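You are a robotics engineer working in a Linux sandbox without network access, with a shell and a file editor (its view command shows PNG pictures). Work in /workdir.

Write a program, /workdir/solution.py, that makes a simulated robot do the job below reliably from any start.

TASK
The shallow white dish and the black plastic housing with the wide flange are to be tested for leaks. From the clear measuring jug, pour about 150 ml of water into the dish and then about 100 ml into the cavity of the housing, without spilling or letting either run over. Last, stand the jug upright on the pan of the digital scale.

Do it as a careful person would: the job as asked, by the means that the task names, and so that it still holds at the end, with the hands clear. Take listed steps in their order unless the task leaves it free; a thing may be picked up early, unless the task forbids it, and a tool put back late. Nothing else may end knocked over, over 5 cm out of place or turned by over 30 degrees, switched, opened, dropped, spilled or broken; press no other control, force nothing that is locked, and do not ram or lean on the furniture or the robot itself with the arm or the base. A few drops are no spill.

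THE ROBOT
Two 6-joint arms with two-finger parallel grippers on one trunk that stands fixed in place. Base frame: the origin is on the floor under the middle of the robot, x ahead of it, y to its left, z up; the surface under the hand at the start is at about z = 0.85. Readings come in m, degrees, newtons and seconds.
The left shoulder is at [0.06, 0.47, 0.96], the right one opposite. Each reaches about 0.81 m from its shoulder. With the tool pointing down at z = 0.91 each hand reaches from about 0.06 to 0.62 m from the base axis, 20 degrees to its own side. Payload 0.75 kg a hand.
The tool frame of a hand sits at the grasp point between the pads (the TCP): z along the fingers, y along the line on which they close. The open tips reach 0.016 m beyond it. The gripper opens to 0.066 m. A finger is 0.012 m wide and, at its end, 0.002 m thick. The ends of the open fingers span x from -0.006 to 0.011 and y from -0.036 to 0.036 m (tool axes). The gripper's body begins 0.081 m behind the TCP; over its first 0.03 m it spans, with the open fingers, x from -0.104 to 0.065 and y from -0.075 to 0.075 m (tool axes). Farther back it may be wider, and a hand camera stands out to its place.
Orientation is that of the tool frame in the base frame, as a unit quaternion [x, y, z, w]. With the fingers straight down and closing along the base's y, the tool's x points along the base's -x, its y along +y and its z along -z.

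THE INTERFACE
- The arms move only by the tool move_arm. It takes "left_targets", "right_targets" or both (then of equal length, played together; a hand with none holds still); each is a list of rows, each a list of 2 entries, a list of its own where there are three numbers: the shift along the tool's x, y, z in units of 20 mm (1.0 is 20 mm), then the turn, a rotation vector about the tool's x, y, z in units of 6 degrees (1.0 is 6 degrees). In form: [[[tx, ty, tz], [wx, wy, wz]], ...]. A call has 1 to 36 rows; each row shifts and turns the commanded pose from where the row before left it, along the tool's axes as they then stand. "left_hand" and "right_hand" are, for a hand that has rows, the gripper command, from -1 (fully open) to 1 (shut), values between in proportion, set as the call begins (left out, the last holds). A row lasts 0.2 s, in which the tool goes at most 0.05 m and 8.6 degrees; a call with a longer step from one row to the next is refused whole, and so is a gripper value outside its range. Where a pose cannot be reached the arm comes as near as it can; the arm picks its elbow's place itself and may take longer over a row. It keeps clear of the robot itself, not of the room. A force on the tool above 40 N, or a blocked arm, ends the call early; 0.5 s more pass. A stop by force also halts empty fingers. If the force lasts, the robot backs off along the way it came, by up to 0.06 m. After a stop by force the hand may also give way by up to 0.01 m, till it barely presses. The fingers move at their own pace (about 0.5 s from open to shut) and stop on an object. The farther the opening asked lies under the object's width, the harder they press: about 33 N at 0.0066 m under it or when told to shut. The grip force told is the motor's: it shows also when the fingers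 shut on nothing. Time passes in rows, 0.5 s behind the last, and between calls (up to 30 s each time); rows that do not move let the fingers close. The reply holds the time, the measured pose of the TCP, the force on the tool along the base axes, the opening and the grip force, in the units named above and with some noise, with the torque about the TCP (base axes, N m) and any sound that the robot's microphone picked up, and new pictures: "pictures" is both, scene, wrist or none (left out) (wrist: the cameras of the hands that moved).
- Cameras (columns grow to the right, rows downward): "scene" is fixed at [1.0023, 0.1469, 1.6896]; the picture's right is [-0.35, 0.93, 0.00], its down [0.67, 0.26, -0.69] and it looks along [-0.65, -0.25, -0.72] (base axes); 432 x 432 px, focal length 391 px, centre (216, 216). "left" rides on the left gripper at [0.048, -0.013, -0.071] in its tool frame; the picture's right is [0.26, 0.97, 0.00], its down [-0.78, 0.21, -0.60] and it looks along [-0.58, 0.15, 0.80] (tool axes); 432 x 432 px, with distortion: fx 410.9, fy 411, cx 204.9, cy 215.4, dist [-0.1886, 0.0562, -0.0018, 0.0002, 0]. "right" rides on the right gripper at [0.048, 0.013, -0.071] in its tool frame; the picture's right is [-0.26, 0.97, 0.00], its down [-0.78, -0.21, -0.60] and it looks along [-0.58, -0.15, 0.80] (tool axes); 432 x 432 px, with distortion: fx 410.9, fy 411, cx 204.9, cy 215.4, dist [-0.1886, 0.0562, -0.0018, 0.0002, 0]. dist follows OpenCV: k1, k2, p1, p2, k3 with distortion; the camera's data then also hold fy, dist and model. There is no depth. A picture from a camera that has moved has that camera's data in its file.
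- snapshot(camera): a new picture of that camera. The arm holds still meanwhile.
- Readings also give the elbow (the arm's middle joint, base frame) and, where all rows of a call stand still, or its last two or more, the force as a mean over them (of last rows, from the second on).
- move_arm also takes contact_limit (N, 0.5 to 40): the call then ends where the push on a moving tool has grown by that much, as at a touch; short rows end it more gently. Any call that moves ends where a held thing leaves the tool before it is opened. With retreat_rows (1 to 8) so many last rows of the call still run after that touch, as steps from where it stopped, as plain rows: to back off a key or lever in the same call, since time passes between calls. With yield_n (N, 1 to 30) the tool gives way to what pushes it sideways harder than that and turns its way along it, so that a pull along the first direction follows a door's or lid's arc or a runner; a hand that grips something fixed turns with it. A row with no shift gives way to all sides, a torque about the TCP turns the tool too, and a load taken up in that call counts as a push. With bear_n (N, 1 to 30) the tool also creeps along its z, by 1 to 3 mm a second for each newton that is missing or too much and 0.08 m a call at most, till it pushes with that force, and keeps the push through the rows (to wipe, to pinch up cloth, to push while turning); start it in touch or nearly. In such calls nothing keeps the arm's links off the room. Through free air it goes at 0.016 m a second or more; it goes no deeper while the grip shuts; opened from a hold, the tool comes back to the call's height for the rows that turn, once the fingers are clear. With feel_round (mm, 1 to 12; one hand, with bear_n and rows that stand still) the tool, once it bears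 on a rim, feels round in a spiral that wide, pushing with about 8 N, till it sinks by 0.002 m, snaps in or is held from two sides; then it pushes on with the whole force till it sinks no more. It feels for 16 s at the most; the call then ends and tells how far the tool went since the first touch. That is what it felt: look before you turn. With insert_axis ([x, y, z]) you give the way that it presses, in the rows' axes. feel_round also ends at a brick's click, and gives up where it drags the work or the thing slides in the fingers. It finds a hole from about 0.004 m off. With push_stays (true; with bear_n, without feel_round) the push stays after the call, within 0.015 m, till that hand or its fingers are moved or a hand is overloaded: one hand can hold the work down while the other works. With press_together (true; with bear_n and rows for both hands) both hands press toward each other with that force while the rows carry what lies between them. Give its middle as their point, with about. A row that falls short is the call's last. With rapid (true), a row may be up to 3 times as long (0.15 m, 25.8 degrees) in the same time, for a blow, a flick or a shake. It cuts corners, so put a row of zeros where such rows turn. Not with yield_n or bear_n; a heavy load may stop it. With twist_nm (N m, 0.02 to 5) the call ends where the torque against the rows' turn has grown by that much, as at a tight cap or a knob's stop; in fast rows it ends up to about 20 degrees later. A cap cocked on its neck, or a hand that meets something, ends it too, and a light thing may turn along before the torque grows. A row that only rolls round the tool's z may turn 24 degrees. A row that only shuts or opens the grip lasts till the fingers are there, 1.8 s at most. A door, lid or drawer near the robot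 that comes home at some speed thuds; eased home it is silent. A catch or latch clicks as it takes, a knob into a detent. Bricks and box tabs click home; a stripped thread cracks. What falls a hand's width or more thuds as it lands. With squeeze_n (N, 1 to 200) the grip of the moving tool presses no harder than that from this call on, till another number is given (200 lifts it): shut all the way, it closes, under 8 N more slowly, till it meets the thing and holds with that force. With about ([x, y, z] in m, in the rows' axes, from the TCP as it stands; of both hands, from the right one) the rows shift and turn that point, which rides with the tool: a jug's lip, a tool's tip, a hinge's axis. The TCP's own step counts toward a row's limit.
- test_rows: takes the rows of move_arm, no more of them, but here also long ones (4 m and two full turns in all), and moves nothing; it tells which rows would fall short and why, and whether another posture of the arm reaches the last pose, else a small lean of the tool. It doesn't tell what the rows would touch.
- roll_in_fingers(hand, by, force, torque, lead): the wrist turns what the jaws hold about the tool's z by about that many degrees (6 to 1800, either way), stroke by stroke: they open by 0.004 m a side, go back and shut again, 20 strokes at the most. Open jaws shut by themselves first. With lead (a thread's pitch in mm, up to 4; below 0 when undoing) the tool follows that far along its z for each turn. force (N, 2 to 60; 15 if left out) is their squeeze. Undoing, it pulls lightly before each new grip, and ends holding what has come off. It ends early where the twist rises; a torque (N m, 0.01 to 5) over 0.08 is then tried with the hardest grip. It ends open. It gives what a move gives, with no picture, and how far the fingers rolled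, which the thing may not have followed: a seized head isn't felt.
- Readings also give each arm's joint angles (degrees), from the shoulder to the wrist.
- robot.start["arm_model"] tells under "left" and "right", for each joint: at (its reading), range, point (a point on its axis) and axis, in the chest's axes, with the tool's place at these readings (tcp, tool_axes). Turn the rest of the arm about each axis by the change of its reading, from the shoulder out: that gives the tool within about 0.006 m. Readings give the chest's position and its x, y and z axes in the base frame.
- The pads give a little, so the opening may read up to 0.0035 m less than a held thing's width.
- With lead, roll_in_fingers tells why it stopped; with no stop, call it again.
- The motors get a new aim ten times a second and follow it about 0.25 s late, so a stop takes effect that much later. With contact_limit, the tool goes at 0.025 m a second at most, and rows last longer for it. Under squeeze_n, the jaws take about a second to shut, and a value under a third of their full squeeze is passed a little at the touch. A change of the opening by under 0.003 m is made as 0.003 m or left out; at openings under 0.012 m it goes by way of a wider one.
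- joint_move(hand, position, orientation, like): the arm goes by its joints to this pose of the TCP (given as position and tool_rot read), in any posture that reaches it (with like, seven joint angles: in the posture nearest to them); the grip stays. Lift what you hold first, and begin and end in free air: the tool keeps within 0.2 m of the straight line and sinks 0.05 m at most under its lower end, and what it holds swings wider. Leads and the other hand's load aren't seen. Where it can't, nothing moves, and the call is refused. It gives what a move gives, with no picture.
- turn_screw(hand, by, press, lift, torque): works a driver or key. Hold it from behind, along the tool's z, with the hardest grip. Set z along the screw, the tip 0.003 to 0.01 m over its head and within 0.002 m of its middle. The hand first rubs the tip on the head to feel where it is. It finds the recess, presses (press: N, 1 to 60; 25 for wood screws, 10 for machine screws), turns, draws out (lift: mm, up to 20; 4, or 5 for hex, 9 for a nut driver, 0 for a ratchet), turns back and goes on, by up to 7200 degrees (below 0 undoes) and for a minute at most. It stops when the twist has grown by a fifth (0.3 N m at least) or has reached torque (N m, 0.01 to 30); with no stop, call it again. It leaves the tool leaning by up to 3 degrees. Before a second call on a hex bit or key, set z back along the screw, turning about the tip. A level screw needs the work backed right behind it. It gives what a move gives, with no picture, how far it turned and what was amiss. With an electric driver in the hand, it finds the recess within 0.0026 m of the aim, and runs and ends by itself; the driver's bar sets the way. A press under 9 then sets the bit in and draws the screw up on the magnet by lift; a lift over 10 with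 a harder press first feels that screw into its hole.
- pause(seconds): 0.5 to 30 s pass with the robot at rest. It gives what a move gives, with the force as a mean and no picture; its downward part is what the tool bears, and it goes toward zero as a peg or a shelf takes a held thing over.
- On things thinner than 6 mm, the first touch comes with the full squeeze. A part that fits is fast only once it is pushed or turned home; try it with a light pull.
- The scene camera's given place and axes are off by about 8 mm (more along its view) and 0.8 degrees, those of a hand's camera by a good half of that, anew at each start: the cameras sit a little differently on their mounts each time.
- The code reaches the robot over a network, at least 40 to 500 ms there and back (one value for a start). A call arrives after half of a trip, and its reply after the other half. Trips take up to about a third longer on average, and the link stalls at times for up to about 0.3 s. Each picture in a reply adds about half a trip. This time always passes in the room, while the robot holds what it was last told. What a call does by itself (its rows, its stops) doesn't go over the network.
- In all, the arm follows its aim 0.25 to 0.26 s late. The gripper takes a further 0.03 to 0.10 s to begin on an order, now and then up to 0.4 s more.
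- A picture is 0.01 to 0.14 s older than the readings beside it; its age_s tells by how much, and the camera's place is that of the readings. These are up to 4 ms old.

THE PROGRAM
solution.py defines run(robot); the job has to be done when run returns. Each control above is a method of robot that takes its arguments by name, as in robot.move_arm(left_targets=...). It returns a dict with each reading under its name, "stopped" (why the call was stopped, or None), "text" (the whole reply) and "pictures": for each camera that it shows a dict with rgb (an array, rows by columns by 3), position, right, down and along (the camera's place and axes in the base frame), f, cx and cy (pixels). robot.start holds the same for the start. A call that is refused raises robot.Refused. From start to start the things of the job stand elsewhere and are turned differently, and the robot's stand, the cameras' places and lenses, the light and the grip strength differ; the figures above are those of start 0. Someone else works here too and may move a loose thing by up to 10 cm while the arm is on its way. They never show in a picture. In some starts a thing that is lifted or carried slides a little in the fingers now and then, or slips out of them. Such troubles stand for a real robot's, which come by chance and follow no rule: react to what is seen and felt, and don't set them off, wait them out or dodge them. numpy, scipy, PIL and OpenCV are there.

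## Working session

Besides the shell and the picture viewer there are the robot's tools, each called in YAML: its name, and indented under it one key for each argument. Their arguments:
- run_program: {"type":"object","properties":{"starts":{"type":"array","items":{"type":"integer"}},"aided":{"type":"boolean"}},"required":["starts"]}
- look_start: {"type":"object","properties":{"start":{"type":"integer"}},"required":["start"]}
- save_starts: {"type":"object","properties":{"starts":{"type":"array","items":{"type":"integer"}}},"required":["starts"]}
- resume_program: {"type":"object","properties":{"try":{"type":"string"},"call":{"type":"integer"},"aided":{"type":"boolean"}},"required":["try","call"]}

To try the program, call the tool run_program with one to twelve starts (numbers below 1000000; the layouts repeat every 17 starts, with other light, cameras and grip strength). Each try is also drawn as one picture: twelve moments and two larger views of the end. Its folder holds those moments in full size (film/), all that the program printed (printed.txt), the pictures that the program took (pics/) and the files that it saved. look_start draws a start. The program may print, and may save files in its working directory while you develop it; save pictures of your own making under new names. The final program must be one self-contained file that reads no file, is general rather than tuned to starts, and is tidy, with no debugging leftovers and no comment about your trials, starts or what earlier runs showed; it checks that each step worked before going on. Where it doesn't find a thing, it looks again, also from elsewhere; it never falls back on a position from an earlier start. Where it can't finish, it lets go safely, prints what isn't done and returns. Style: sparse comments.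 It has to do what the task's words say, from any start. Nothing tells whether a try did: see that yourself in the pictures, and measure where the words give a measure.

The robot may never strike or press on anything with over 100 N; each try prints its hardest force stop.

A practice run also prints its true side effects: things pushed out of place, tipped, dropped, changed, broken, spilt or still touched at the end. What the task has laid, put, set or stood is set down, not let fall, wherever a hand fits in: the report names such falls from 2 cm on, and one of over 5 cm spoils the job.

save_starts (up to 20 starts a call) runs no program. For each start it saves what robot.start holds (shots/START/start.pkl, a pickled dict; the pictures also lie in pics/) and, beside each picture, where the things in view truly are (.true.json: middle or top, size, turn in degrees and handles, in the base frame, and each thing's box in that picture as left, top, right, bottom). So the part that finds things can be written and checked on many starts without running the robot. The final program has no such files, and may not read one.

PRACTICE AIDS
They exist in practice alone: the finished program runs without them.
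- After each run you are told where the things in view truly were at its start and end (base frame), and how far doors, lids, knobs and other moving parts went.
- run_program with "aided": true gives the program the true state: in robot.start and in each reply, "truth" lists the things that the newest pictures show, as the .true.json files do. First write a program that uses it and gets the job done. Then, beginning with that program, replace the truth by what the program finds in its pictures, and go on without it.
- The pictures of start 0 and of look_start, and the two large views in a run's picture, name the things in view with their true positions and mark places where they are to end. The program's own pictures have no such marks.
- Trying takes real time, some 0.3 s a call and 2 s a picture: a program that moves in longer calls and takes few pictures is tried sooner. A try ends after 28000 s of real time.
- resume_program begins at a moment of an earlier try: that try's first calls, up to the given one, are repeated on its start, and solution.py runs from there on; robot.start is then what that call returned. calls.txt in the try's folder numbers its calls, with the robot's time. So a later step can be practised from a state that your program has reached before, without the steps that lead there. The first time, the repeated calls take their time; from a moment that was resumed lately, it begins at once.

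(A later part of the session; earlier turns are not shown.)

View /tmp/a.png

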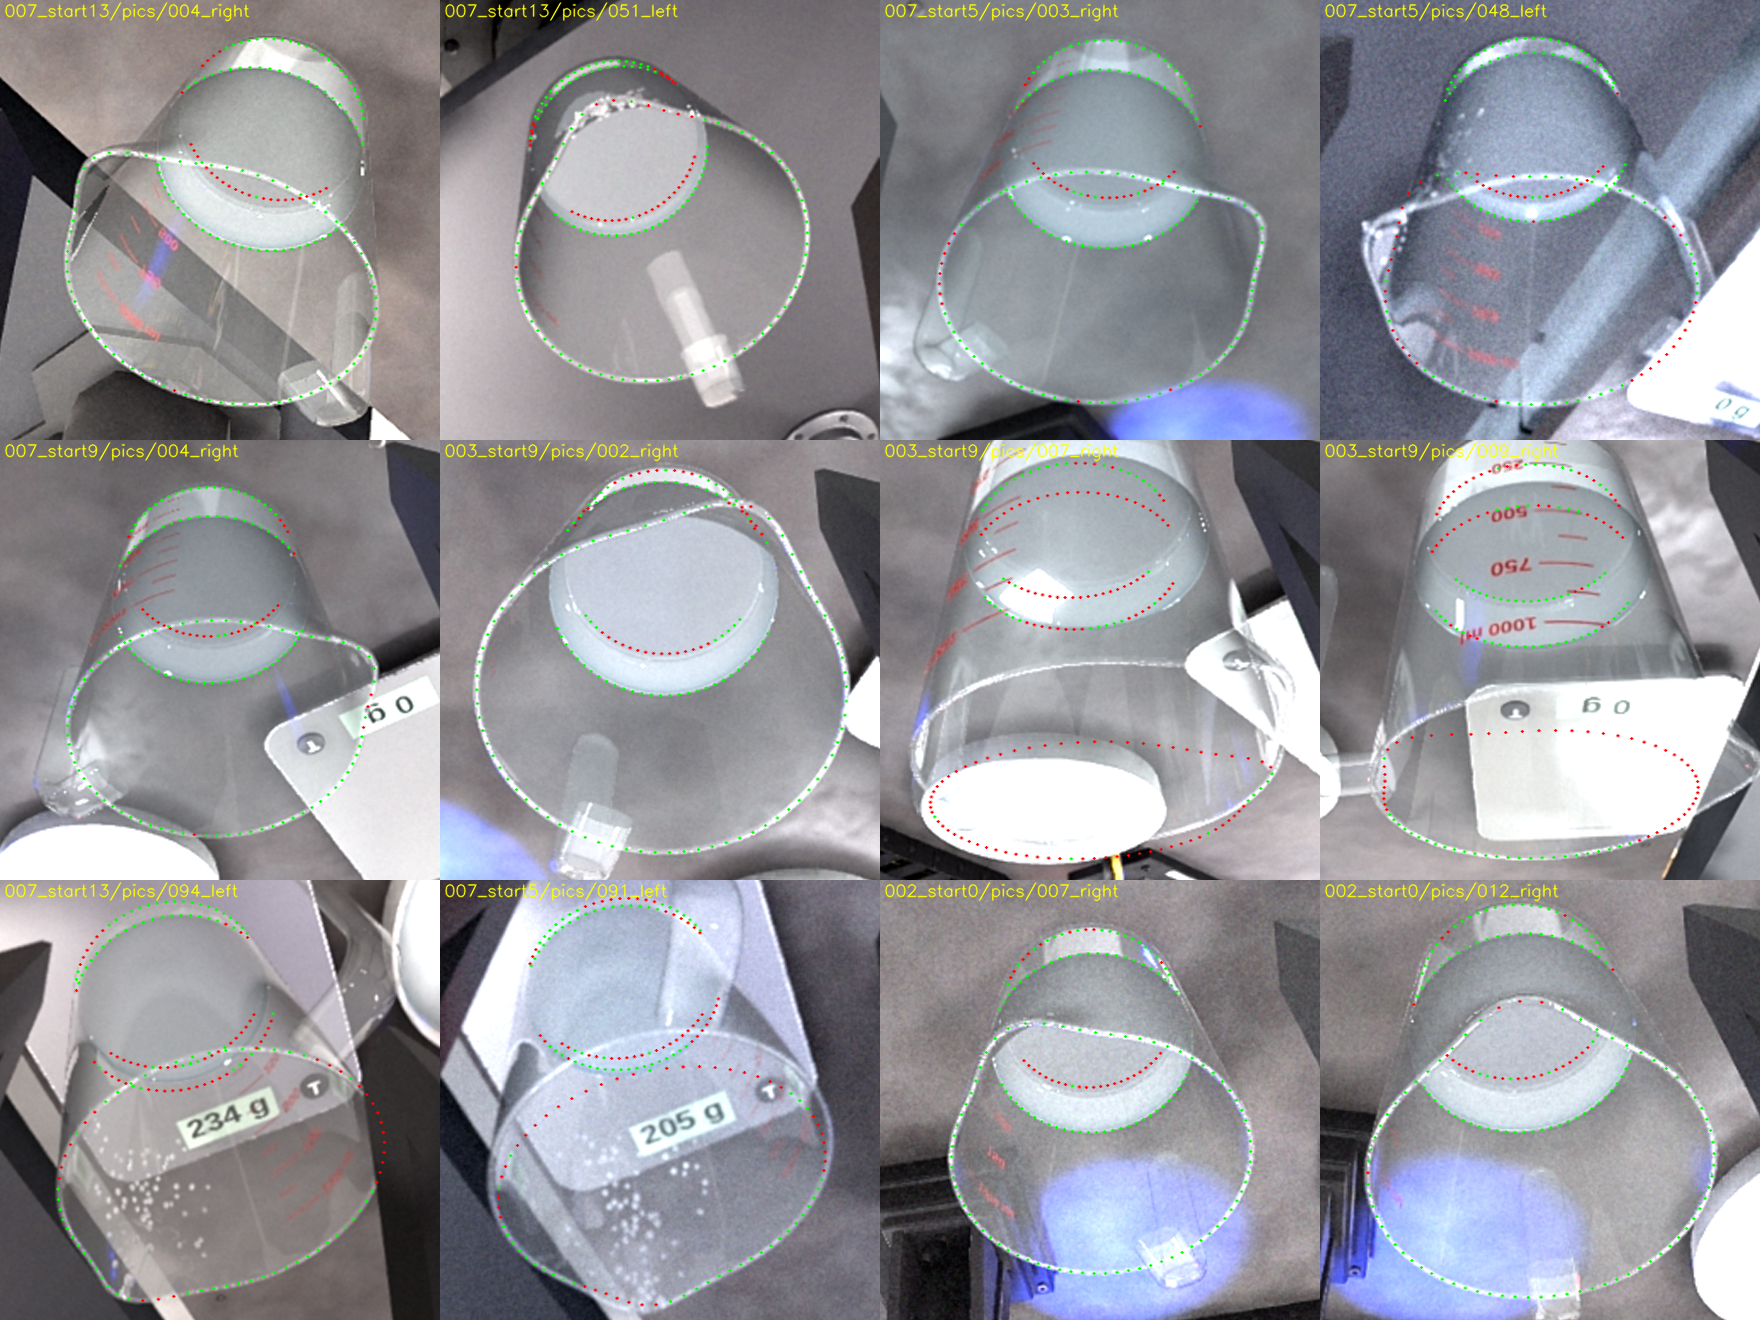

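```bash
cd /workdir && ls -la . src dev && wc -l src/* dev/*.py && cat src/a_geometry.py src/b_vision.py
```

```text
.:
total 56
drwxr-xr-x  8 agent agent  4096 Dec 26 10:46 .
drwxr-xr-x 22 root  root   4096 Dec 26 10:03 ..
drwxr-xr-x  2 agent agent  4096 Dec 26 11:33 dev
drwxr-xr-x  2 agent agent  4096 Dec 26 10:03 pics
drwxr-xr-x 10 agent agent  4096 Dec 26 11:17 runs
drwxr-xr-x 22 agent agent  4096 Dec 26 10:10 shots
-rw-r--r--  1 agent agent 22149 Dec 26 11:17 solution.py
drwxr-xr-x  2 agent agent  4096 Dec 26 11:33 src
drwxr-xr-x  3 agent agent  4096 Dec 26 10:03 start0

dev:
total 80
drwxr-xr-x 2 agent agent 4096 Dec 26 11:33 .
drwxr-xr-x 8 agent agent 4096 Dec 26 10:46 ..
-rw-r--r-- 1 agent agent 2257 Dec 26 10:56 aid.py
-rw-r--r-- 1 agent agent 4365 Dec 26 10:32 base.py
-rw-r--r-- 1 agent agent 1208 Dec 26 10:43 calj.pkl
-rw-r--r-- 1 agent agent 3170 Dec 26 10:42 calj.py
-rw-r--r-- 1 agent agent 1242 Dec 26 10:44 calj2.pkl
-rw-r--r-- 1 agent agent 3597 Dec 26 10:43 calj2.py
-rw-r--r-- 1 agent agent 1843 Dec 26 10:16 cam.py
-rw-r--r-- 1 agent agent 1204 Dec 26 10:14 e1.py
-rw-r--r-- 1 agent agent 1236 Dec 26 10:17 e2.py
-rw-r--r-- 1 agent agent 1577 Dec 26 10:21 e3.py
-rw-r--r-- 1 agent agent 1467 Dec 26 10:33 e4.py
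-rw-r--r-- 1 agent agent 1702 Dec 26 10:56 e5.py
-rw-r--r-- 1 agent agent 6433 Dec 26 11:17 e6.py
-rw-r--r-- 1 agent agent 2046 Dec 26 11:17 fake.py
-rw-r--r-- 1 agent agent 1668 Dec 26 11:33 lib.py
-rw-r--r-- 1 agent agent  614 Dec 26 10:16 mont.py

src:
total 44
drwxr-xr-x 2 agent agent  4096 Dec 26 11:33 .
drwxr-xr-x 8 agent agent  4096 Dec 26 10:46 ..
-rw-r--r-- 1 agent agent  2749 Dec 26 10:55 a_geometry.py
-rw-r--r-- 1 agent agent  3360 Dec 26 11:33 b2_things.py
-rw-r--r-- 1 agent agent 10011 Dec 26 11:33 b_vision.py
-rw-r--r-- 1 agent agent  4515 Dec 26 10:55 c_arms.py
-rw-r--r-- 1 agent agent  6195 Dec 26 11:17 d_planning.py
  103 src/a_geometry.py
   69 src/b2_things.py
  198 src/b_vision.py
  101 src/c_arms.py
  125 src/d_planning.py
   46 dev/aid.py
   86 dev/base.py
   59 dev/calj.py
   68 dev/calj2.py
   35 dev/cam.py
   23 dev/e1.py
   24 dev/e2.py
   33 dev/e3.py
   25 dev/e4.py
   25 dev/e5.py
   81 dev/e6.py
   31 dev/fake.py
   25 dev/lib.py
   13 dev/mont.py
 1170 total
"""Pour 150 ml into the dish and 100 ml into the housing, then stand the jug on the scale."""
import itertools
from dataclasses import dataclass, field

import cv2
import numpy as np
from scipy.ndimage import gaussian_filter1d, map_coordinates
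from scipy.spatial.transform import Rotation

inv = np.linalg.inv
norm = np.linalg.norm

TABLE = 0.85


# ---------------------------------------------------------------- geometry

def turn(vector):
    return Rotation.from_rotvec(np.asarray(vector, float)).as_matrix()


def turn_of(rotation):
    return Rotation.from_matrix(rotation).as_rotvec()


def about_axis(axis, degrees):
    c, s = np.cos(np.radians(degrees)), np.sin(np.radians(degrees))
    i, j = (axis + 1) % 3, (axis + 2) % 3
    rotation = np.zeros(np.shape(degrees) + (3, 3))
    rotation[..., axis, axis] = 1
    rotation[..., i, i], rotation[..., i, j], rotation[..., j, i], rotation[..., j, j] = c, -s, s, c
    return rotation


def rot_x(degrees):
    return about_axis(0, degrees)


def rot_y(degrees):
    return about_axis(1, degrees)


def rot_z(degrees):
    return about_axis(2, degrees)


def frame(rotation=np.eye(3), origin=(0, 0, 0)):
    pose = np.zeros(np.broadcast_shapes(np.shape(rotation)[:-2], np.shape(origin)[:-1]) + (4, 4))
    pose[..., :3, :3], pose[..., :3, 3], pose[..., 3, 3] = rotation, origin, 1
    return pose


def apply(pose, points):
    origin = pose[..., :3, 3] if np.ndim(points) == 1 else pose[..., None, :3, 3]
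    return np.asarray(points) @ np.swapaxes(pose[..., :3, :3], -1, -2) + origin


def shifted(pose, shift):
    return frame(pose[..., :3, :3], pose[..., :3, 3] + shift)


def unit(vectors):
    vectors = np.asarray(vectors, float)
    return vectors / np.maximum(norm(vectors, axis=-1, keepdims=True), 1e-12)


def wrap(degrees):
    return (degrees + 180) % 360 - 180


def heading(vector):
    return np.degrees(np.arctan2(vector[1], vector[0]))


def toward(degrees):
    return rot_z(degrees)[..., 0]


def angle_between(a, b):
    return np.degrees(np.arccos(np.clip(unit(a) @ unit(b), -1, 1)))


def distance(a, b):
    """Shift (m) and turn (degrees) between two poses."""
    return norm(a[:3, 3] - b[:3, 3]), np.degrees(norm(turn_of(a[:3, :3].T @ b[:3, :3])))


def blend(a, b, share):
    share = np.asarray(share)[..., None]
    rotation = a[:3, :3] @ turn(share * turn_of(a[:3, :3].T @ b[:3, :3]))
    return frame(rotation, a[:3, 3] + share * (b[:3, 3] - a[:3, 3]))


def camera_axes(right, down, along):
    u, _, vt = np.linalg.svd(np.array([right, down, along], float).T)
    return u @ vt


def circle(radius, z, count=64):
    angle = np.linspace(0, 2 * np.pi, count, endpoint=False)
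    return np.c_[radius * np.cos(angle), radius * np.sin(angle), z + 0 * angle]


# ---------------------------------------------------------------- pictures

RIDGE, BRIGHT, DARK, EDGE = range(4)
DIRECTIONS = 16

# Where a hand's open fingers stand in its own picture.
FINGERS = {
    "right": [[(0, 215), (70, 165), (95, 215), (60, 432), (0, 432)],
              [(335, 105), (432, 120), (432, 370), (335, 165)]],
    "left": [[(0, 120), (85, 98), (85, 160), (0, 340)],
             [(345, 160), (432, 222), (432, 432), (360, 432), (320, 205)]],
}


class View:
    """A picture with its camera model. The pose is the one that the robot reads."""

    def __init__(self, picture, camera, shrink=1):
        self.camera = camera
        self.pose = frame(camera_axes(picture["right"], picture["down"], picture["along"]),
                          picture["position"])
        self.focal = np.array([picture["f"], picture.get("fy", picture["f"])]) / shrink
        self.centre = np.array([picture["cx"], picture["cy"]]) / shrink - 0.5
        self.dist = np.asarray(picture.get("dist", np.zeros(5)), float)
        gray = np.asarray(picture["rgb"], np.float32).mean(2)
        gray = cv2.resize(gray, None, fx=1 / shrink, fy=1 / shrink, interpolation=cv2.INTER_AREA)
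        self.gray = np.log(gray + 0.25 * np.median(gray) + 3)
        self.free = np.zeros(gray.shape, np.uint8)
        self.free[3:-3, 3:-3] = 1
        for outline in FINGERS.get(camera, []):
            cv2.fillPoly(self.free, [np.array(outline, np.int32) // shrink], 0)
        self._strips, self._maps = {}, {}

    def project(self, points):
        depth = np.maximum(points[..., 2], 1e-3)
        x, y = points[..., 0] / depth, points[..., 1] / depth
        r2 = np.minimum(x * x + y * y, 1.5)
        k1, k2, p1, p2, k3 = self.dist
        gain = 1 + r2 * (k1 + r2 * (k2 + r2 * k3))
        return np.stack([x * gain + 2 * p1 * x * y + p2 * (r2 + 2 * x * x),
                         y * gain + p1 * (r2 + 2 * y * y) + 2 * p2 * x * y], -1) * self.focal + self.centre

    def pixels(self, uv):
        """Rows, columns and whether the scene can be seen there."""
        height, width = self.free.shape
        col = np.clip(np.rint(uv[..., 0]), 0, width - 1).astype(int)
        row = np.clip(np.rint(uv[..., 1]), 0, height - 1).astype(int)
        return row, col, self.free[row, col] > 0

    def outline(self, points, tangents):
        """Picture points, tangents and outward normals of a loop given in camera axes."""
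        uv = self.project(points)
        along = unit(self.project(points + 1e-4 * tangents) - uv)
        return uv, along, np.stack([-along[..., 1], along[..., 0]], -1)

    def strip(self, direction, offset):
        """Brightness averaged along a short line that lies offset pixels out in that direction."""
        if direction >= DIRECTIONS // 2:
            direction, offset = direction - DIRECTIONS // 2, -offset
        if (direction, offset) not in self._strips:
            y, x = np.mgrid[-6:7, -6:7].astype(np.float32)
            c, s = toward(360 * direction / DIRECTIONS)[:2]
            kernel = np.exp(-0.5 * ((c * x + s * y - offset) / 0.9) ** 2 - 0.5 * ((c * y - s * x) / 2.8) ** 2)
            self._strips[direction, offset] = cv2.filter2D(self.gray, -1, kernel / kernel.sum())
        return self._strips[direction, offset]

    def evidence(self, kind, contrast, slack):
        """For each direction, how much each pixel looks like a contour of that kind."""
        if (kind, contrast, slack) not in self._maps:
            if kind == RIDGE:
                maps = [self.strip(d, 0) - np.maximum(self.strip(d, -3), self.strip(d, 3)) for d in range(DIRECTIONS)]
            else:
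                maps = [polarised(self.strip(d, -1.5) - self.strip(d, 1.5), kind) for d in range(DIRECTIONS)]
            maps = np.maximum(maps, 0)
            maps = np.maximum(maps - np.roll(maps, DIRECTIONS // 4, 0), 0) * (maps >= 0.75 * maps.max(0))
            maps = maps / (maps + contrast)
            disc = cv2.getStructuringElement(cv2.MORPH_ELLIPSE, (2 * slack + 1,) * 2)
            maps = np.array([cv2.dilate(m, disc) for m in maps])
            self._maps[kind, contrast, slack] = maps - cv2.blur(maps.mean(0), (21, 21))
        return self._maps[kind, contrast, slack]


def polarised(step, kind):
    return {BRIGHT: step, DARK: -step, EDGE: np.abs(step)}[kind]


class Contour:
    """The shown part of a loop that runs anticlockwise round what is bright or dark."""

    def __init__(self, loop, kind, contrast, shown=slice(None)):
        self.points = loop[shown]
        self.tangents = unit(np.roll(loop, -1, 0) - np.roll(loop, 1, 0))[shown]
        self.kind, self.contrast = kind, contrast


def scan(view, contours, poses, slack=3):
    """Score the contours at many poses (base frame) at once."""
    poses = (inv(view.pose) @ poses).astype(np.float32)
    total, seen, whole = 0, 0, 0
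    for contour in contours:
        uv, _, normal = view.outline(apply(poses, contour.points),
                                     contour.tangents @ np.swapaxes(poses[..., :3, :3], -1, -2))
        direction = np.rint(np.arctan2(normal[..., 1], normal[..., 0]) * DIRECTIONS / (2 * np.pi))
        row, col, visible = view.pixels(uv)
        value = view.evidence(contour.kind, contour.contrast, slack)[direction.astype(int) % DIRECTIONS, row, col]
        total, seen, whole = total + (value * visible).sum(-1), seen + visible.sum(-1), whole + len(contour.points)
    return 2 * total / (seen + whole)


def match(view, contour, pose, reach):
    """The nearest fitting edge along each point's normal: place, normal, trust, visibility, offset."""
    uv, along, normal = view.outline(apply(pose, contour.points), contour.tangents @ pose[:3, :3].T)
    offsets = np.arange(-reach - 6, reach + 6.01, 0.5)
    grid = (uv[:, None, None] + offsets[None, :, None, None] * normal[:, None, None]
            + np.arange(-2.5, 2.6, 1.25)[None, None, :, None] * along[:, None, None])
    profile = map_coordinates(view.gray, [grid[..., 1], grid[..., 0]], order=1, mode="nearest").mean(2)
    if contour.kind == RIDGE:
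        profile = gaussian_filter1d(profile, 1.8, axis=1)
        contrast = profile - np.maximum(np.roll(profile, 7, 1), np.roll(profile, -7, 1))
        sharp = 2 * profile - np.roll(profile, 4, 1) - np.roll(profile, -4, 1)
    else:
        sharp = contrast = polarised(-5 * gaussian_filter1d(profile, 1.8, axis=1, order=1), contour.kind)
    peak = (sharp >= np.roll(sharp, 1, 1)) & (sharp > np.roll(sharp, -1, 1)) & (np.abs(offsets) <= reach)
    strength = np.maximum(contrast, 0) * peak
    strength = strength / (strength + contour.contrast)
    best = np.argmax(strength * np.exp(-0.4 * (offsets / reach) ** 2), 1).clip(1, len(offsets) - 2)
    index = np.arange(len(uv))
    before, at, after = (sharp[index, best + k] for k in (-1, 0, 1))
    offset = offsets[best] + np.clip(0.25 * (after - before) / np.maximum(2 * at - before - after, 1e-9), -0.25, 0.25)
    visible = view.pixels(uv)[2]
    trust = np.clip((strength[index, best] - 0.2) / 0.3, 0, 1) * visible
    return uv + offset[:, None] * normal, normal, trust, visible, offset


@dataclass
class Sighting:
    """A fitted thing. Its pose is in the base frame as the camera's own arm reads it."""
    view: View
    pose: np.ndarray
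    shape: np.ndarray
    support: np.ndarray
    seen: np.ndarray


def refine(view, model, pose, prior, tilt_sd, shift_sd=0.05, yaw_sd=30.0, shape=(), shape_sd=(),
           reaches=(6, 4, 3, 2, 1.5), tolerance=1.1):
    """Fit the pose and the shape numbers of model(eye, *shape) to the picture's edges."""
    to_camera = inv(view.pose)
    shape = first = np.array(shape, float)
    sd = np.r_[np.radians([tilt_sd, tilt_sd, yaw_sd]), [shift_sd] * 3, shape_sd]

    def moved(step):
        return frame(turn(step[:3]) @ pose[:3, :3], pose[:3, 3] + step[3:6]), shape + step[6:]

    for reach in reaches:
        eye = apply(inv(pose), view.pose[:3, 3])
        contours = model(eye, *shape)
        found = [match(view, contour, to_camera @ pose, reach) for contour in contours]
        targets, normals, weights = (np.concatenate([f[k] for f in found]) for k in range(3))

        def misfit(step):
            at, numbers = moved(step)
            points = np.vstack([c.points for c in (model(eye, *numbers) if step[6:].any() else contours)])
            return np.sum((view.project(apply(to_camera @ at, points)) - targets) * normals, 1)

        step = np.zeros(len(sd))
        error = misfit(step)
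        slopes = np.array([(misfit(1e-5 * axis) - error) / 1e-5 for axis in np.eye(len(sd))]).T
        strain = np.r_[turn_of(pose[:3, :3] @ prior[:3, :3].T), pose[:3, 3] - prior[:3, 3], shape - first]
        for softness in (1.0, 0.6, 0.4, 0.3, 0.3):
            robust = weights / (1 + ((error + slopes @ step) / (softness * reach + 0.3)) ** 2) ** 2
            information = slopes.T @ (robust[:, None] * slopes) + np.diag(sd ** -2.0)
            step = -np.linalg.solve(information, slopes.T @ (robust * error) + strain / sd ** 2)
        pose, shape = moved(step)
    support, seen = [], []
    for contour in model(apply(inv(pose), view.pose[:3, 3]), *shape):
        _, _, trust, visible, offset = match(view, contour, to_camera @ pose, tolerance + 1.5)
        support.append(trust @ (np.abs(offset) < tolerance) / max(visible.sum(), 1))
        seen.append(visible.sum() / max(len(visible), 1))
    return Sighting(view, pose, shape, np.array(support), np.array(seen))


def grid(*axes):
    return np.stack(np.meshgrid(*axes, indexing="ij"), -1).reshape(-1, len(axes))


def around(half, step):
    count = int(np.ceil(half / step - 1e-9))
    return step * np.arange(-count, count + 1)


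def peaks(scores, places, count, apart):
    """Indices of the best scores that lie apart from each other."""
    scores, chosen = scores.copy(), []
    while len(chosen) < count and np.isfinite(scores.max()):
        chosen.append(np.argmax(scores))
        scores[norm(places - places[chosen[-1]], axis=1) < apart] = -np.inf
    return chosen
```

```bash
cd /workdir && cat src/b2_things.py src/c_arms.py src/d_planning.py
```

```text
# ---------------------------------------------------------------- things

RIM, LIP = np.array([0, 0, 0.144]), np.array([-0.071, 0, 0.144])
FLOOR, FLOOR_RADIUS, TAPER = 0.003, 0.0487, 0.068
RING = circle(1.0, 0.0, 72)
SPOUT = 0.0116 * np.exp(-(np.arccos(-RING[:, 0]) / 0.3) ** 2)
RIM_LINE = RING * (0.059 + SPOUT)[:, None] + RIM


def facing(eye):
    return RING[:, :2] @ unit(eye[:2])


def rim_contours(eye):
    return [Contour(RIM_LINE, RIDGE, 0.025)]


def water_contours(eye, level, slope_x=0.0, slope_y=0.0):
    z = level + (FLOOR_RADIUS + TAPER * (level - FLOOR)) * (RING[:, :2] @ [slope_x, slope_y])
    edge = RING * (FLOOR_RADIUS + TAPER * (z - FLOOR))[:, None] + np.outer(z, [0, 0, 1])
    return [Contour(edge, BRIGHT, 0.025, facing(eye) < -0.3), Contour(edge, DARK, 0.025, facing(eye) > 0.5)]


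def floor_contours(eye):
    edge = RING * FLOOR_RADIUS + [0, 0, FLOOR]
    return [Contour(edge, DARK, 0.02, facing(eye) < -0.55), Contour(edge, BRIGHT, 0.025, facing(eye) > 0.4)]


def jug_contours(eye, *water):
    return rim_contours(eye) + floor_contours(eye) + water_contours(eye, *water)


def volume_at(level):
    """Millilitres in the jug with the water that high on its axis."""
    radius = FLOOR_RADIUS + TAPER * (level - FLOOR)
    return 1e6 * np.pi * (radius ** 3 - FLOOR_RADIUS ** 3) / (3 * TAPER)


def find_rims(view, centre, half, count):
    """Upright rims near a place, best first."""
    step = 0.011 * norm(centre - view.pose[:3, 3])
    heights = [0] if view.camera == "scene" else around(0.028, 0.014)
    places = centre + grid(around(half[0], step), around(half[1], step), heights)
    ring = [Contour(circle(0.059, RIM[2], 24), RIDGE, 0.025)]
    found = []
    for index in peaks(scan(view, ring, frame(origin=places)), places[:, :2], count, 0.02):
        near = grid(around(step, step / 2), around(step, step / 2), around(0.007, 0.007), np.arange(0, 360, 12))
        poses = frame(rot_z(near[:, 3]), places[index] + near[:, :3])
        pose = poses[np.argmax(scan(view, [Contour(RIM_LINE[::2], RIDGE, 0.025)], poses))]
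        found.append(refine(view, rim_contours, pose, pose, tilt_sd=0.5 if view.camera == "scene" else 2.5,
                            shift_sd=0.008 if view.camera == "scene" else 0.03))
    return sorted(found, key=lambda rim: -rim.support[0] * rim.seen[0] ** 0.5)


def fit_water(rim, slope_sd):
    """From a fitted rim, the whole jug with its level and the slope of the water in it."""
    view, eye = rim.view, apply(inv(rim.pose), rim.view.pose[:3, 3])
    leans = grid(around(3, 0.5), around(3, 0.5))
    poses = rim.pose @ frame(rot_x(leans[:, 0]) @ rot_y(leans[:, 1]), RIM) @ frame(origin=-RIM)
    levels = np.arange(FLOOR + 0.002, 0.085, 0.0015)
    floor = scan(view, floor_contours(eye), poses, 1) - 0.005 * np.sum(leans ** 2, 1)
    water = np.array([scan(view, water_contours(eye, level), poses, 1) for level in levels])
    cells = grid(levels / 0.0015, around(3, 0.5) * 2, around(3, 0.5) * 2)
    fits = []
    for index in peaks((water + floor).ravel(), cells, 3, 2.5):
        level, lean = divmod(index, len(poses))
        fits.append(refine(view, jug_contours, poses[lean], rim.pose, 3.0, shape=(levels[level], 0, 0),
                           shape_sd=(0.01, slope_sd, slope_sd), reaches=(4, 3, 2, 2, 1.5, 1.5)))
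    return max(fits, key=lambda fit: fit.support.sum())
# ---------------------------------------------------------------- arms

SHOULDER = {"left": np.array([0.06, 0.47, 0.96]), "right": np.array([0.06, -0.47, 0.96])}
UPPER_ARM, FOREARM, HAND, ELBOW_BEND = 0.3059, 0.3, 0.2, 11.31
LOWEST = np.array([-175, -104, 2, -175, 0, -175.0])
HIGHEST = np.array([175, 70, 178, 175, 126, 175.0])
DOWN = np.diag([-1.0, 1, -1])
CAMERA = {
    side: frame(camera_axes([0.256 * s, 0.967, 0], [-0.776, 0.206 * s, -0.596], [-0.576, 0.153 * s, 0.803]),
                [0.048, -0.013 * s, -0.071])
    for side, s in (("left", 1), ("right", -1))}


class Failure(Exception):
    """A step could not be done."""


class Blocked(Failure):
    """A move was stopped or fell short."""


def joints(side, poses):
    """Joint angles for tool poses, the six angles being NaN out of reach."""
    wrist = poses[..., :3, 3] - HAND * poses[..., :3, 2] - SHOULDER[side]
    out, far = norm(wrist[..., :2], axis=-1), norm(wrist, axis=-1)
    with np.errstate(invalid="ignore"):
        lift = np.arccos((UPPER_ARM ** 2 + far ** 2 - FOREARM ** 2) / (2 * UPPER_ARM * far))
        bend = np.arccos((far ** 2 - UPPER_ARM ** 2 - FOREARM ** 2) / (2 * UPPER_ARM * FOREARM))
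    swing = np.degrees(np.arctan2(wrist[..., 1], wrist[..., 0]))
    upper, bend = np.degrees(np.arctan2(out, wrist[..., 2]) - lift), np.degrees(bend)
    rest = np.swapaxes(rot_z(swing) @ rot_y(upper + bend), -1, -2) @ poses[..., :3, :3]
    hand = np.degrees([np.arctan2(rest[..., 1, 2], rest[..., 0, 2]), np.arccos(np.clip(rest[..., 2, 2], -1, 1)),
                       np.arctan2(rest[..., 2, 1], -rest[..., 2, 0])])
    return np.stack([swing, upper - ELBOW_BEND, bend + ELBOW_BEND, *hand], -1)


def links(side, q):
    """Elbow, wrist and tool pose for joint angles."""
    swing = rot_z(q[..., 0])
    forearm = swing @ rot_y(q[..., 1] + q[..., 2])
    elbow = SHOULDER[side] + UPPER_ARM * (swing @ rot_y(q[..., 1] + ELBOW_BEND))[..., 2]
    wrist = elbow + FOREARM * forearm[..., 2]
    rotation = forearm @ rot_z(q[..., 3]) @ rot_y(q[..., 4]) @ rot_z(q[..., 5])
    return elbow, wrist, frame(rotation, wrist + HAND * rotation[..., 2])


def leeway(q):
    """Degrees left before a joint's end, a stretched elbow or a straight wrist."""
    room = np.minimum(q - LOWEST - [0, 0, 24, 0, 10, 0], HIGHEST - q)
    return np.nan_to_num(room.min(-1), nan=-99)


def eased(a, b, speed, turning):
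    """Poses from a to b, a row apart, that start and end gently."""
    shift, angle = distance(a, b)
    count = int(np.ceil(1.5 * max(shift / speed, angle / turning, 1e-6)))
    share = np.arange(1, count + 1) / count
    return blend(a, b, share * share * (3 - 2 * share))


class Arm:
    def __init__(self, robot, side):
        self.robot, self.side = robot, side
        self.read(robot.start)
        self.aim = self.pose.copy()

    def read(self, reply):
        self.pose = frame(Rotation.from_quat(reply[self.side + "_tool_rot"]).as_matrix(),
                          reply[self.side + "_position"])
        self.width = reply[self.side + "_gripper_width"]
        self.force = np.array(reply[self.side + "_force"])

    def follow(self, poses, **options):
        """Command the poses, one row each."""
        poses = list(poses)
        while poses:
            rows = []
            for pose in poses[:36]:
                step = inv(self.aim) @ pose
                rows.append([(step[:3, 3] / 0.02).tolist(), (np.degrees(turn_of(step[:3, :3])) / 6).tolist()])
                self.aim = pose
            poses = poses[36:]
            reply = self.robot.move_arm(**{self.side + "_targets": rows}, **options)
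            self.read(reply)
            if reply["stopped"] or "out of reach" in reply["text"] or distance(self.aim, self.pose)[0] > 0.045:
                self.aim = self.pose.copy()
                raise Blocked(f"the {self.side} arm was stopped ({reply['stopped'] or 'out of reach'})")

    def line(self, goal, speed=0.02, turning=5.0, **options):
        self.follow(eased(self.aim, goal, speed, turning), **options)

    def settle(self, goal, within=0.0015, degrees=0.6, tries=3):
        """Lead the soft joints until the readings agree with the goal."""
        for _ in range(tries):
            shift, angle = distance(self.pose, goal)
            if shift < within and angle < degrees:
                break
            self.line(self.aim @ inv(self.pose) @ goal, 0.008, 2.0)

    def grip(self, opening):
        self.follow([self.aim] * 4, **{self.side + "_hand": 1 - opening / 0.033})
# ---------------------------------------------------------------- planning

RIM, LIP = np.array([0, 0, 0.144]), np.array([-0.071, 0, 0.144])
JUG_HULL = np.vstack([circle(0.051, 0, 8), circle(0.055, 0.05, 8), circle(0.058, 0.1, 8),
                      circle(0.06, 0.144, 8), [LIP, [0, 0, 0], [0.1, 0, 0.03], [0.1, 0, 0.13]]])
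# Balls (x, y, z, radius) that cover a hand, in tool axes.
HAND_HULL = np.array([[x, y * side, z, r] for side in (1, -1) for x, y, z, r in (
    (0, 0.026, 0.008, 0.008), (0, 0.035, -0.04, 0.016), (0.04, 0.03, -0.1, 0.026),
    (0, 0.055, -0.1, 0.022), (-0.078, 0.02, -0.1, 0.028))] + [[0, 0, -0.15, 0.045]])
LINK_RADII = np.r_[HAND_HULL[:, 3], 0.045, 0.04, 0.04, 0.04, 0.05, 0.05]
PLATE = 0.83
# Boxes (low corner, high corner): the robot's base plate, the bench and the rig at its back.
FURNITURE = np.array([[[-1, -1, 0], [0.21, 1, PLATE]], [[0.22, -1, 0], [2, 1, TABLE]],
                      [[-0.14, -0.04, 0], [-0.06, 0.04, 2]], [[0.6, -0.04, 0], [2, 1, 0.98]],
                      [[0.745, -1, 0], [2, 1, 0.95]], [[0.585, -0.7, 0], [0.75, -0.45, 2]],
                      [[0.64, -0.7, 1.14], [0.8, -0.25, 2]]])


def arm_hull(side, q):
    elbow, wrist, tool = links(side, q)
    rest = [wrist + share * (elbow - wrist) for share in (0, 0.25, 0.5, 0.75, 1)]
    rest.append((elbow + SHOULDER[side]) / 2)
    return np.concatenate([apply(tool, HAND_HULL[:, :3]), np.stack(rest, -2)], -2)


class Room:
    """What an arm must keep clear of: furniture, drums (x, y, radius, top) and balls."""

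    def __init__(self, side, drums, balls):
        self.side, self.drums, self.balls = side, drums, balls

    def gap(self, points, radii=0.0):
        points = points.astype(np.float32)
        x, y, z = np.moveaxis(points, -1, 0)
        gaps = [np.maximum(np.hypot(x - cx, y - cy) - radius, z - top) for cx, cy, radius, top in self.drums]
        for low, high in FURNITURE:
            beyond = [np.maximum(a - v, v - b) for v, a, b in zip((x, y, z), low, high)]
            gaps.append(np.maximum(np.maximum(beyond[0], beyond[1]), beyond[2]))
        gaps += [np.sqrt((x - cx) ** 2 + (y - cy) ** 2 + (z - cz) ** 2) - radius - 0.02
                 for cx, cy, cz, radius in self.balls]
        return (np.min(gaps, 0) - radii).min(-1)

    def safety(self, q, jug=None):
        """1 with room to spare, under 0 where a posture is barred."""
        gap = self.gap(arm_hull(self.side, np.nan_to_num(q)), LINK_RADII)
        if jug is not None:
            gap = np.minimum(gap, self.gap(apply(jug, JUG_HULL)))
        return np.minimum(np.minimum(leeway(q) / 15, gap / 0.03), 1)

    def safety_along(self, tools, jug=None):
        """The same for runs of tool poses, which must not make a joint jump."""
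        q = joints(self.side, tools)
        jumps = np.nan_to_num(np.abs(np.diff(q, axis=-2, prepend=q[..., :1, :]))).max(-1)
        return np.minimum(self.safety(q, jug), (60 - jumps) / 15)


def bezier(corners, share):
    s = share[:, None]
    return np.hstack([(1 - s) ** 3, 3 * s * (1 - s) ** 2, 3 * s * s * (1 - s), s ** 3]) @ corners


def route(start, goals, spread, safety):
    """Corners of a smooth, safe and short curve from start to one of the goals, or None."""
    random = np.random.default_rng(0)
    best, lowest = None, np.inf
    for goal in goals:
        straight = centre = np.linspace(start, goal, 4)
        for width in (0, 1.0, 0.7, 0.4):
            corners = np.repeat(centre[None], 80 if width else 1, 0)
            corners[1:, 1:3] += random.normal(size=corners[1:, 1:3].shape) * spread * width
            safe = safety(bezier(corners, np.linspace(0, 1, 25)))
            floor = np.minimum(0.15, safe[:, [0, -1]].min(1) - 0.1)
            detour = norm((corners - straight) / spread, axis=(1, 2))
            cost = np.mean((1 - safe) ** 2, 1) + 0.02 * detour + 5 * np.maximum(floor - safe.min(1), 0)
            index = np.argmin(cost)
            centre = corners[index]
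            total = cost[index] + 0.03 * norm((goal - start) / spread)
            if safe[index].min() > floor[index] and total < lowest:
                best, lowest = centre, total
            if np.mean((1 - safe[index]) ** 2) < 0.03 and safe[index].min() > floor[index]:
                break
    return best


def paced(poses_at, speed, turning):
    """Poses along a curve, a row apart, that start and end gently."""
    share = np.linspace(0, 1, 101)
    poses = poses_at(share)
    steps = inv(poses[:-1]) @ poses[1:]
    rows = np.maximum(norm(steps[:, :3, 3], axis=1) / speed,
                      np.degrees(norm(turn_of(steps[:, :3, :3]), axis=1)) / turning)
    rows = np.r_[0, np.cumsum(rows + 1e-6)]
    count = int(rows[-1]) + 4
    ramp = np.minimum(np.minimum(np.arange(1, count + 1), np.arange(count, 0, -1)), 4)
    return poses_at(np.interp(np.cumsum(ramp) / ramp.sum() * rows[-1], rows, share))


def jug_at(state):
    """Jug poses from x and y of the rim's middle, the foot's lowest z, yaw, roll and tilt."""
    x, y, low, yaw, roll, tilt = np.moveaxis(state, -1, 0)
    rotation = rot_z(yaw) @ rot_x(roll) @ rot_y(-tilt)
    top = rotation @ RIM
    dip = 0.051 * norm(rotation[..., 2, :2], axis=-1)
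    return frame(rotation, np.stack([x - top[..., 0], y - top[..., 1], low + dip], -1))


def state_of(jug):
    yaw, roll, pitch = Rotation.from_matrix(jug[:3, :3]).as_euler("ZXY", degrees=True)
    return np.r_[apply(jug, RIM)[:2], jug[2, 3] - 0.051 * norm(jug[2, :2]), yaw, roll, -pitch]


def rim_grip(around, lean):
    """The tool in the jug's axes as it pinches the wall beside the handle, leaning toward the spout."""
    side = np.sign(around)
    rotation = rot_z(around) @ rot_y(4.3) @ rot_x(-side * lean) @ rot_z(-90 * side) @ DOWN
    middle = rot_z(around) @ [0.0568, 0, 0.123]
    return frame(rotation, middle + (0.022 / np.cos(np.radians(lean)) - 0.016) * rotation[:, 2])


def aimed(side, eye, target, roll):
    """Tool poses that put the hand's camera at eye, looking at target."""
    along = unit(target - eye)
    down = unit([0, 0, 1] - along * along[..., 2:])
    axes = np.stack([np.cross(down, along), down, along], -1)
    return frame(axes @ rot_z(roll), eye) @ inv(CAMERA[side])
```

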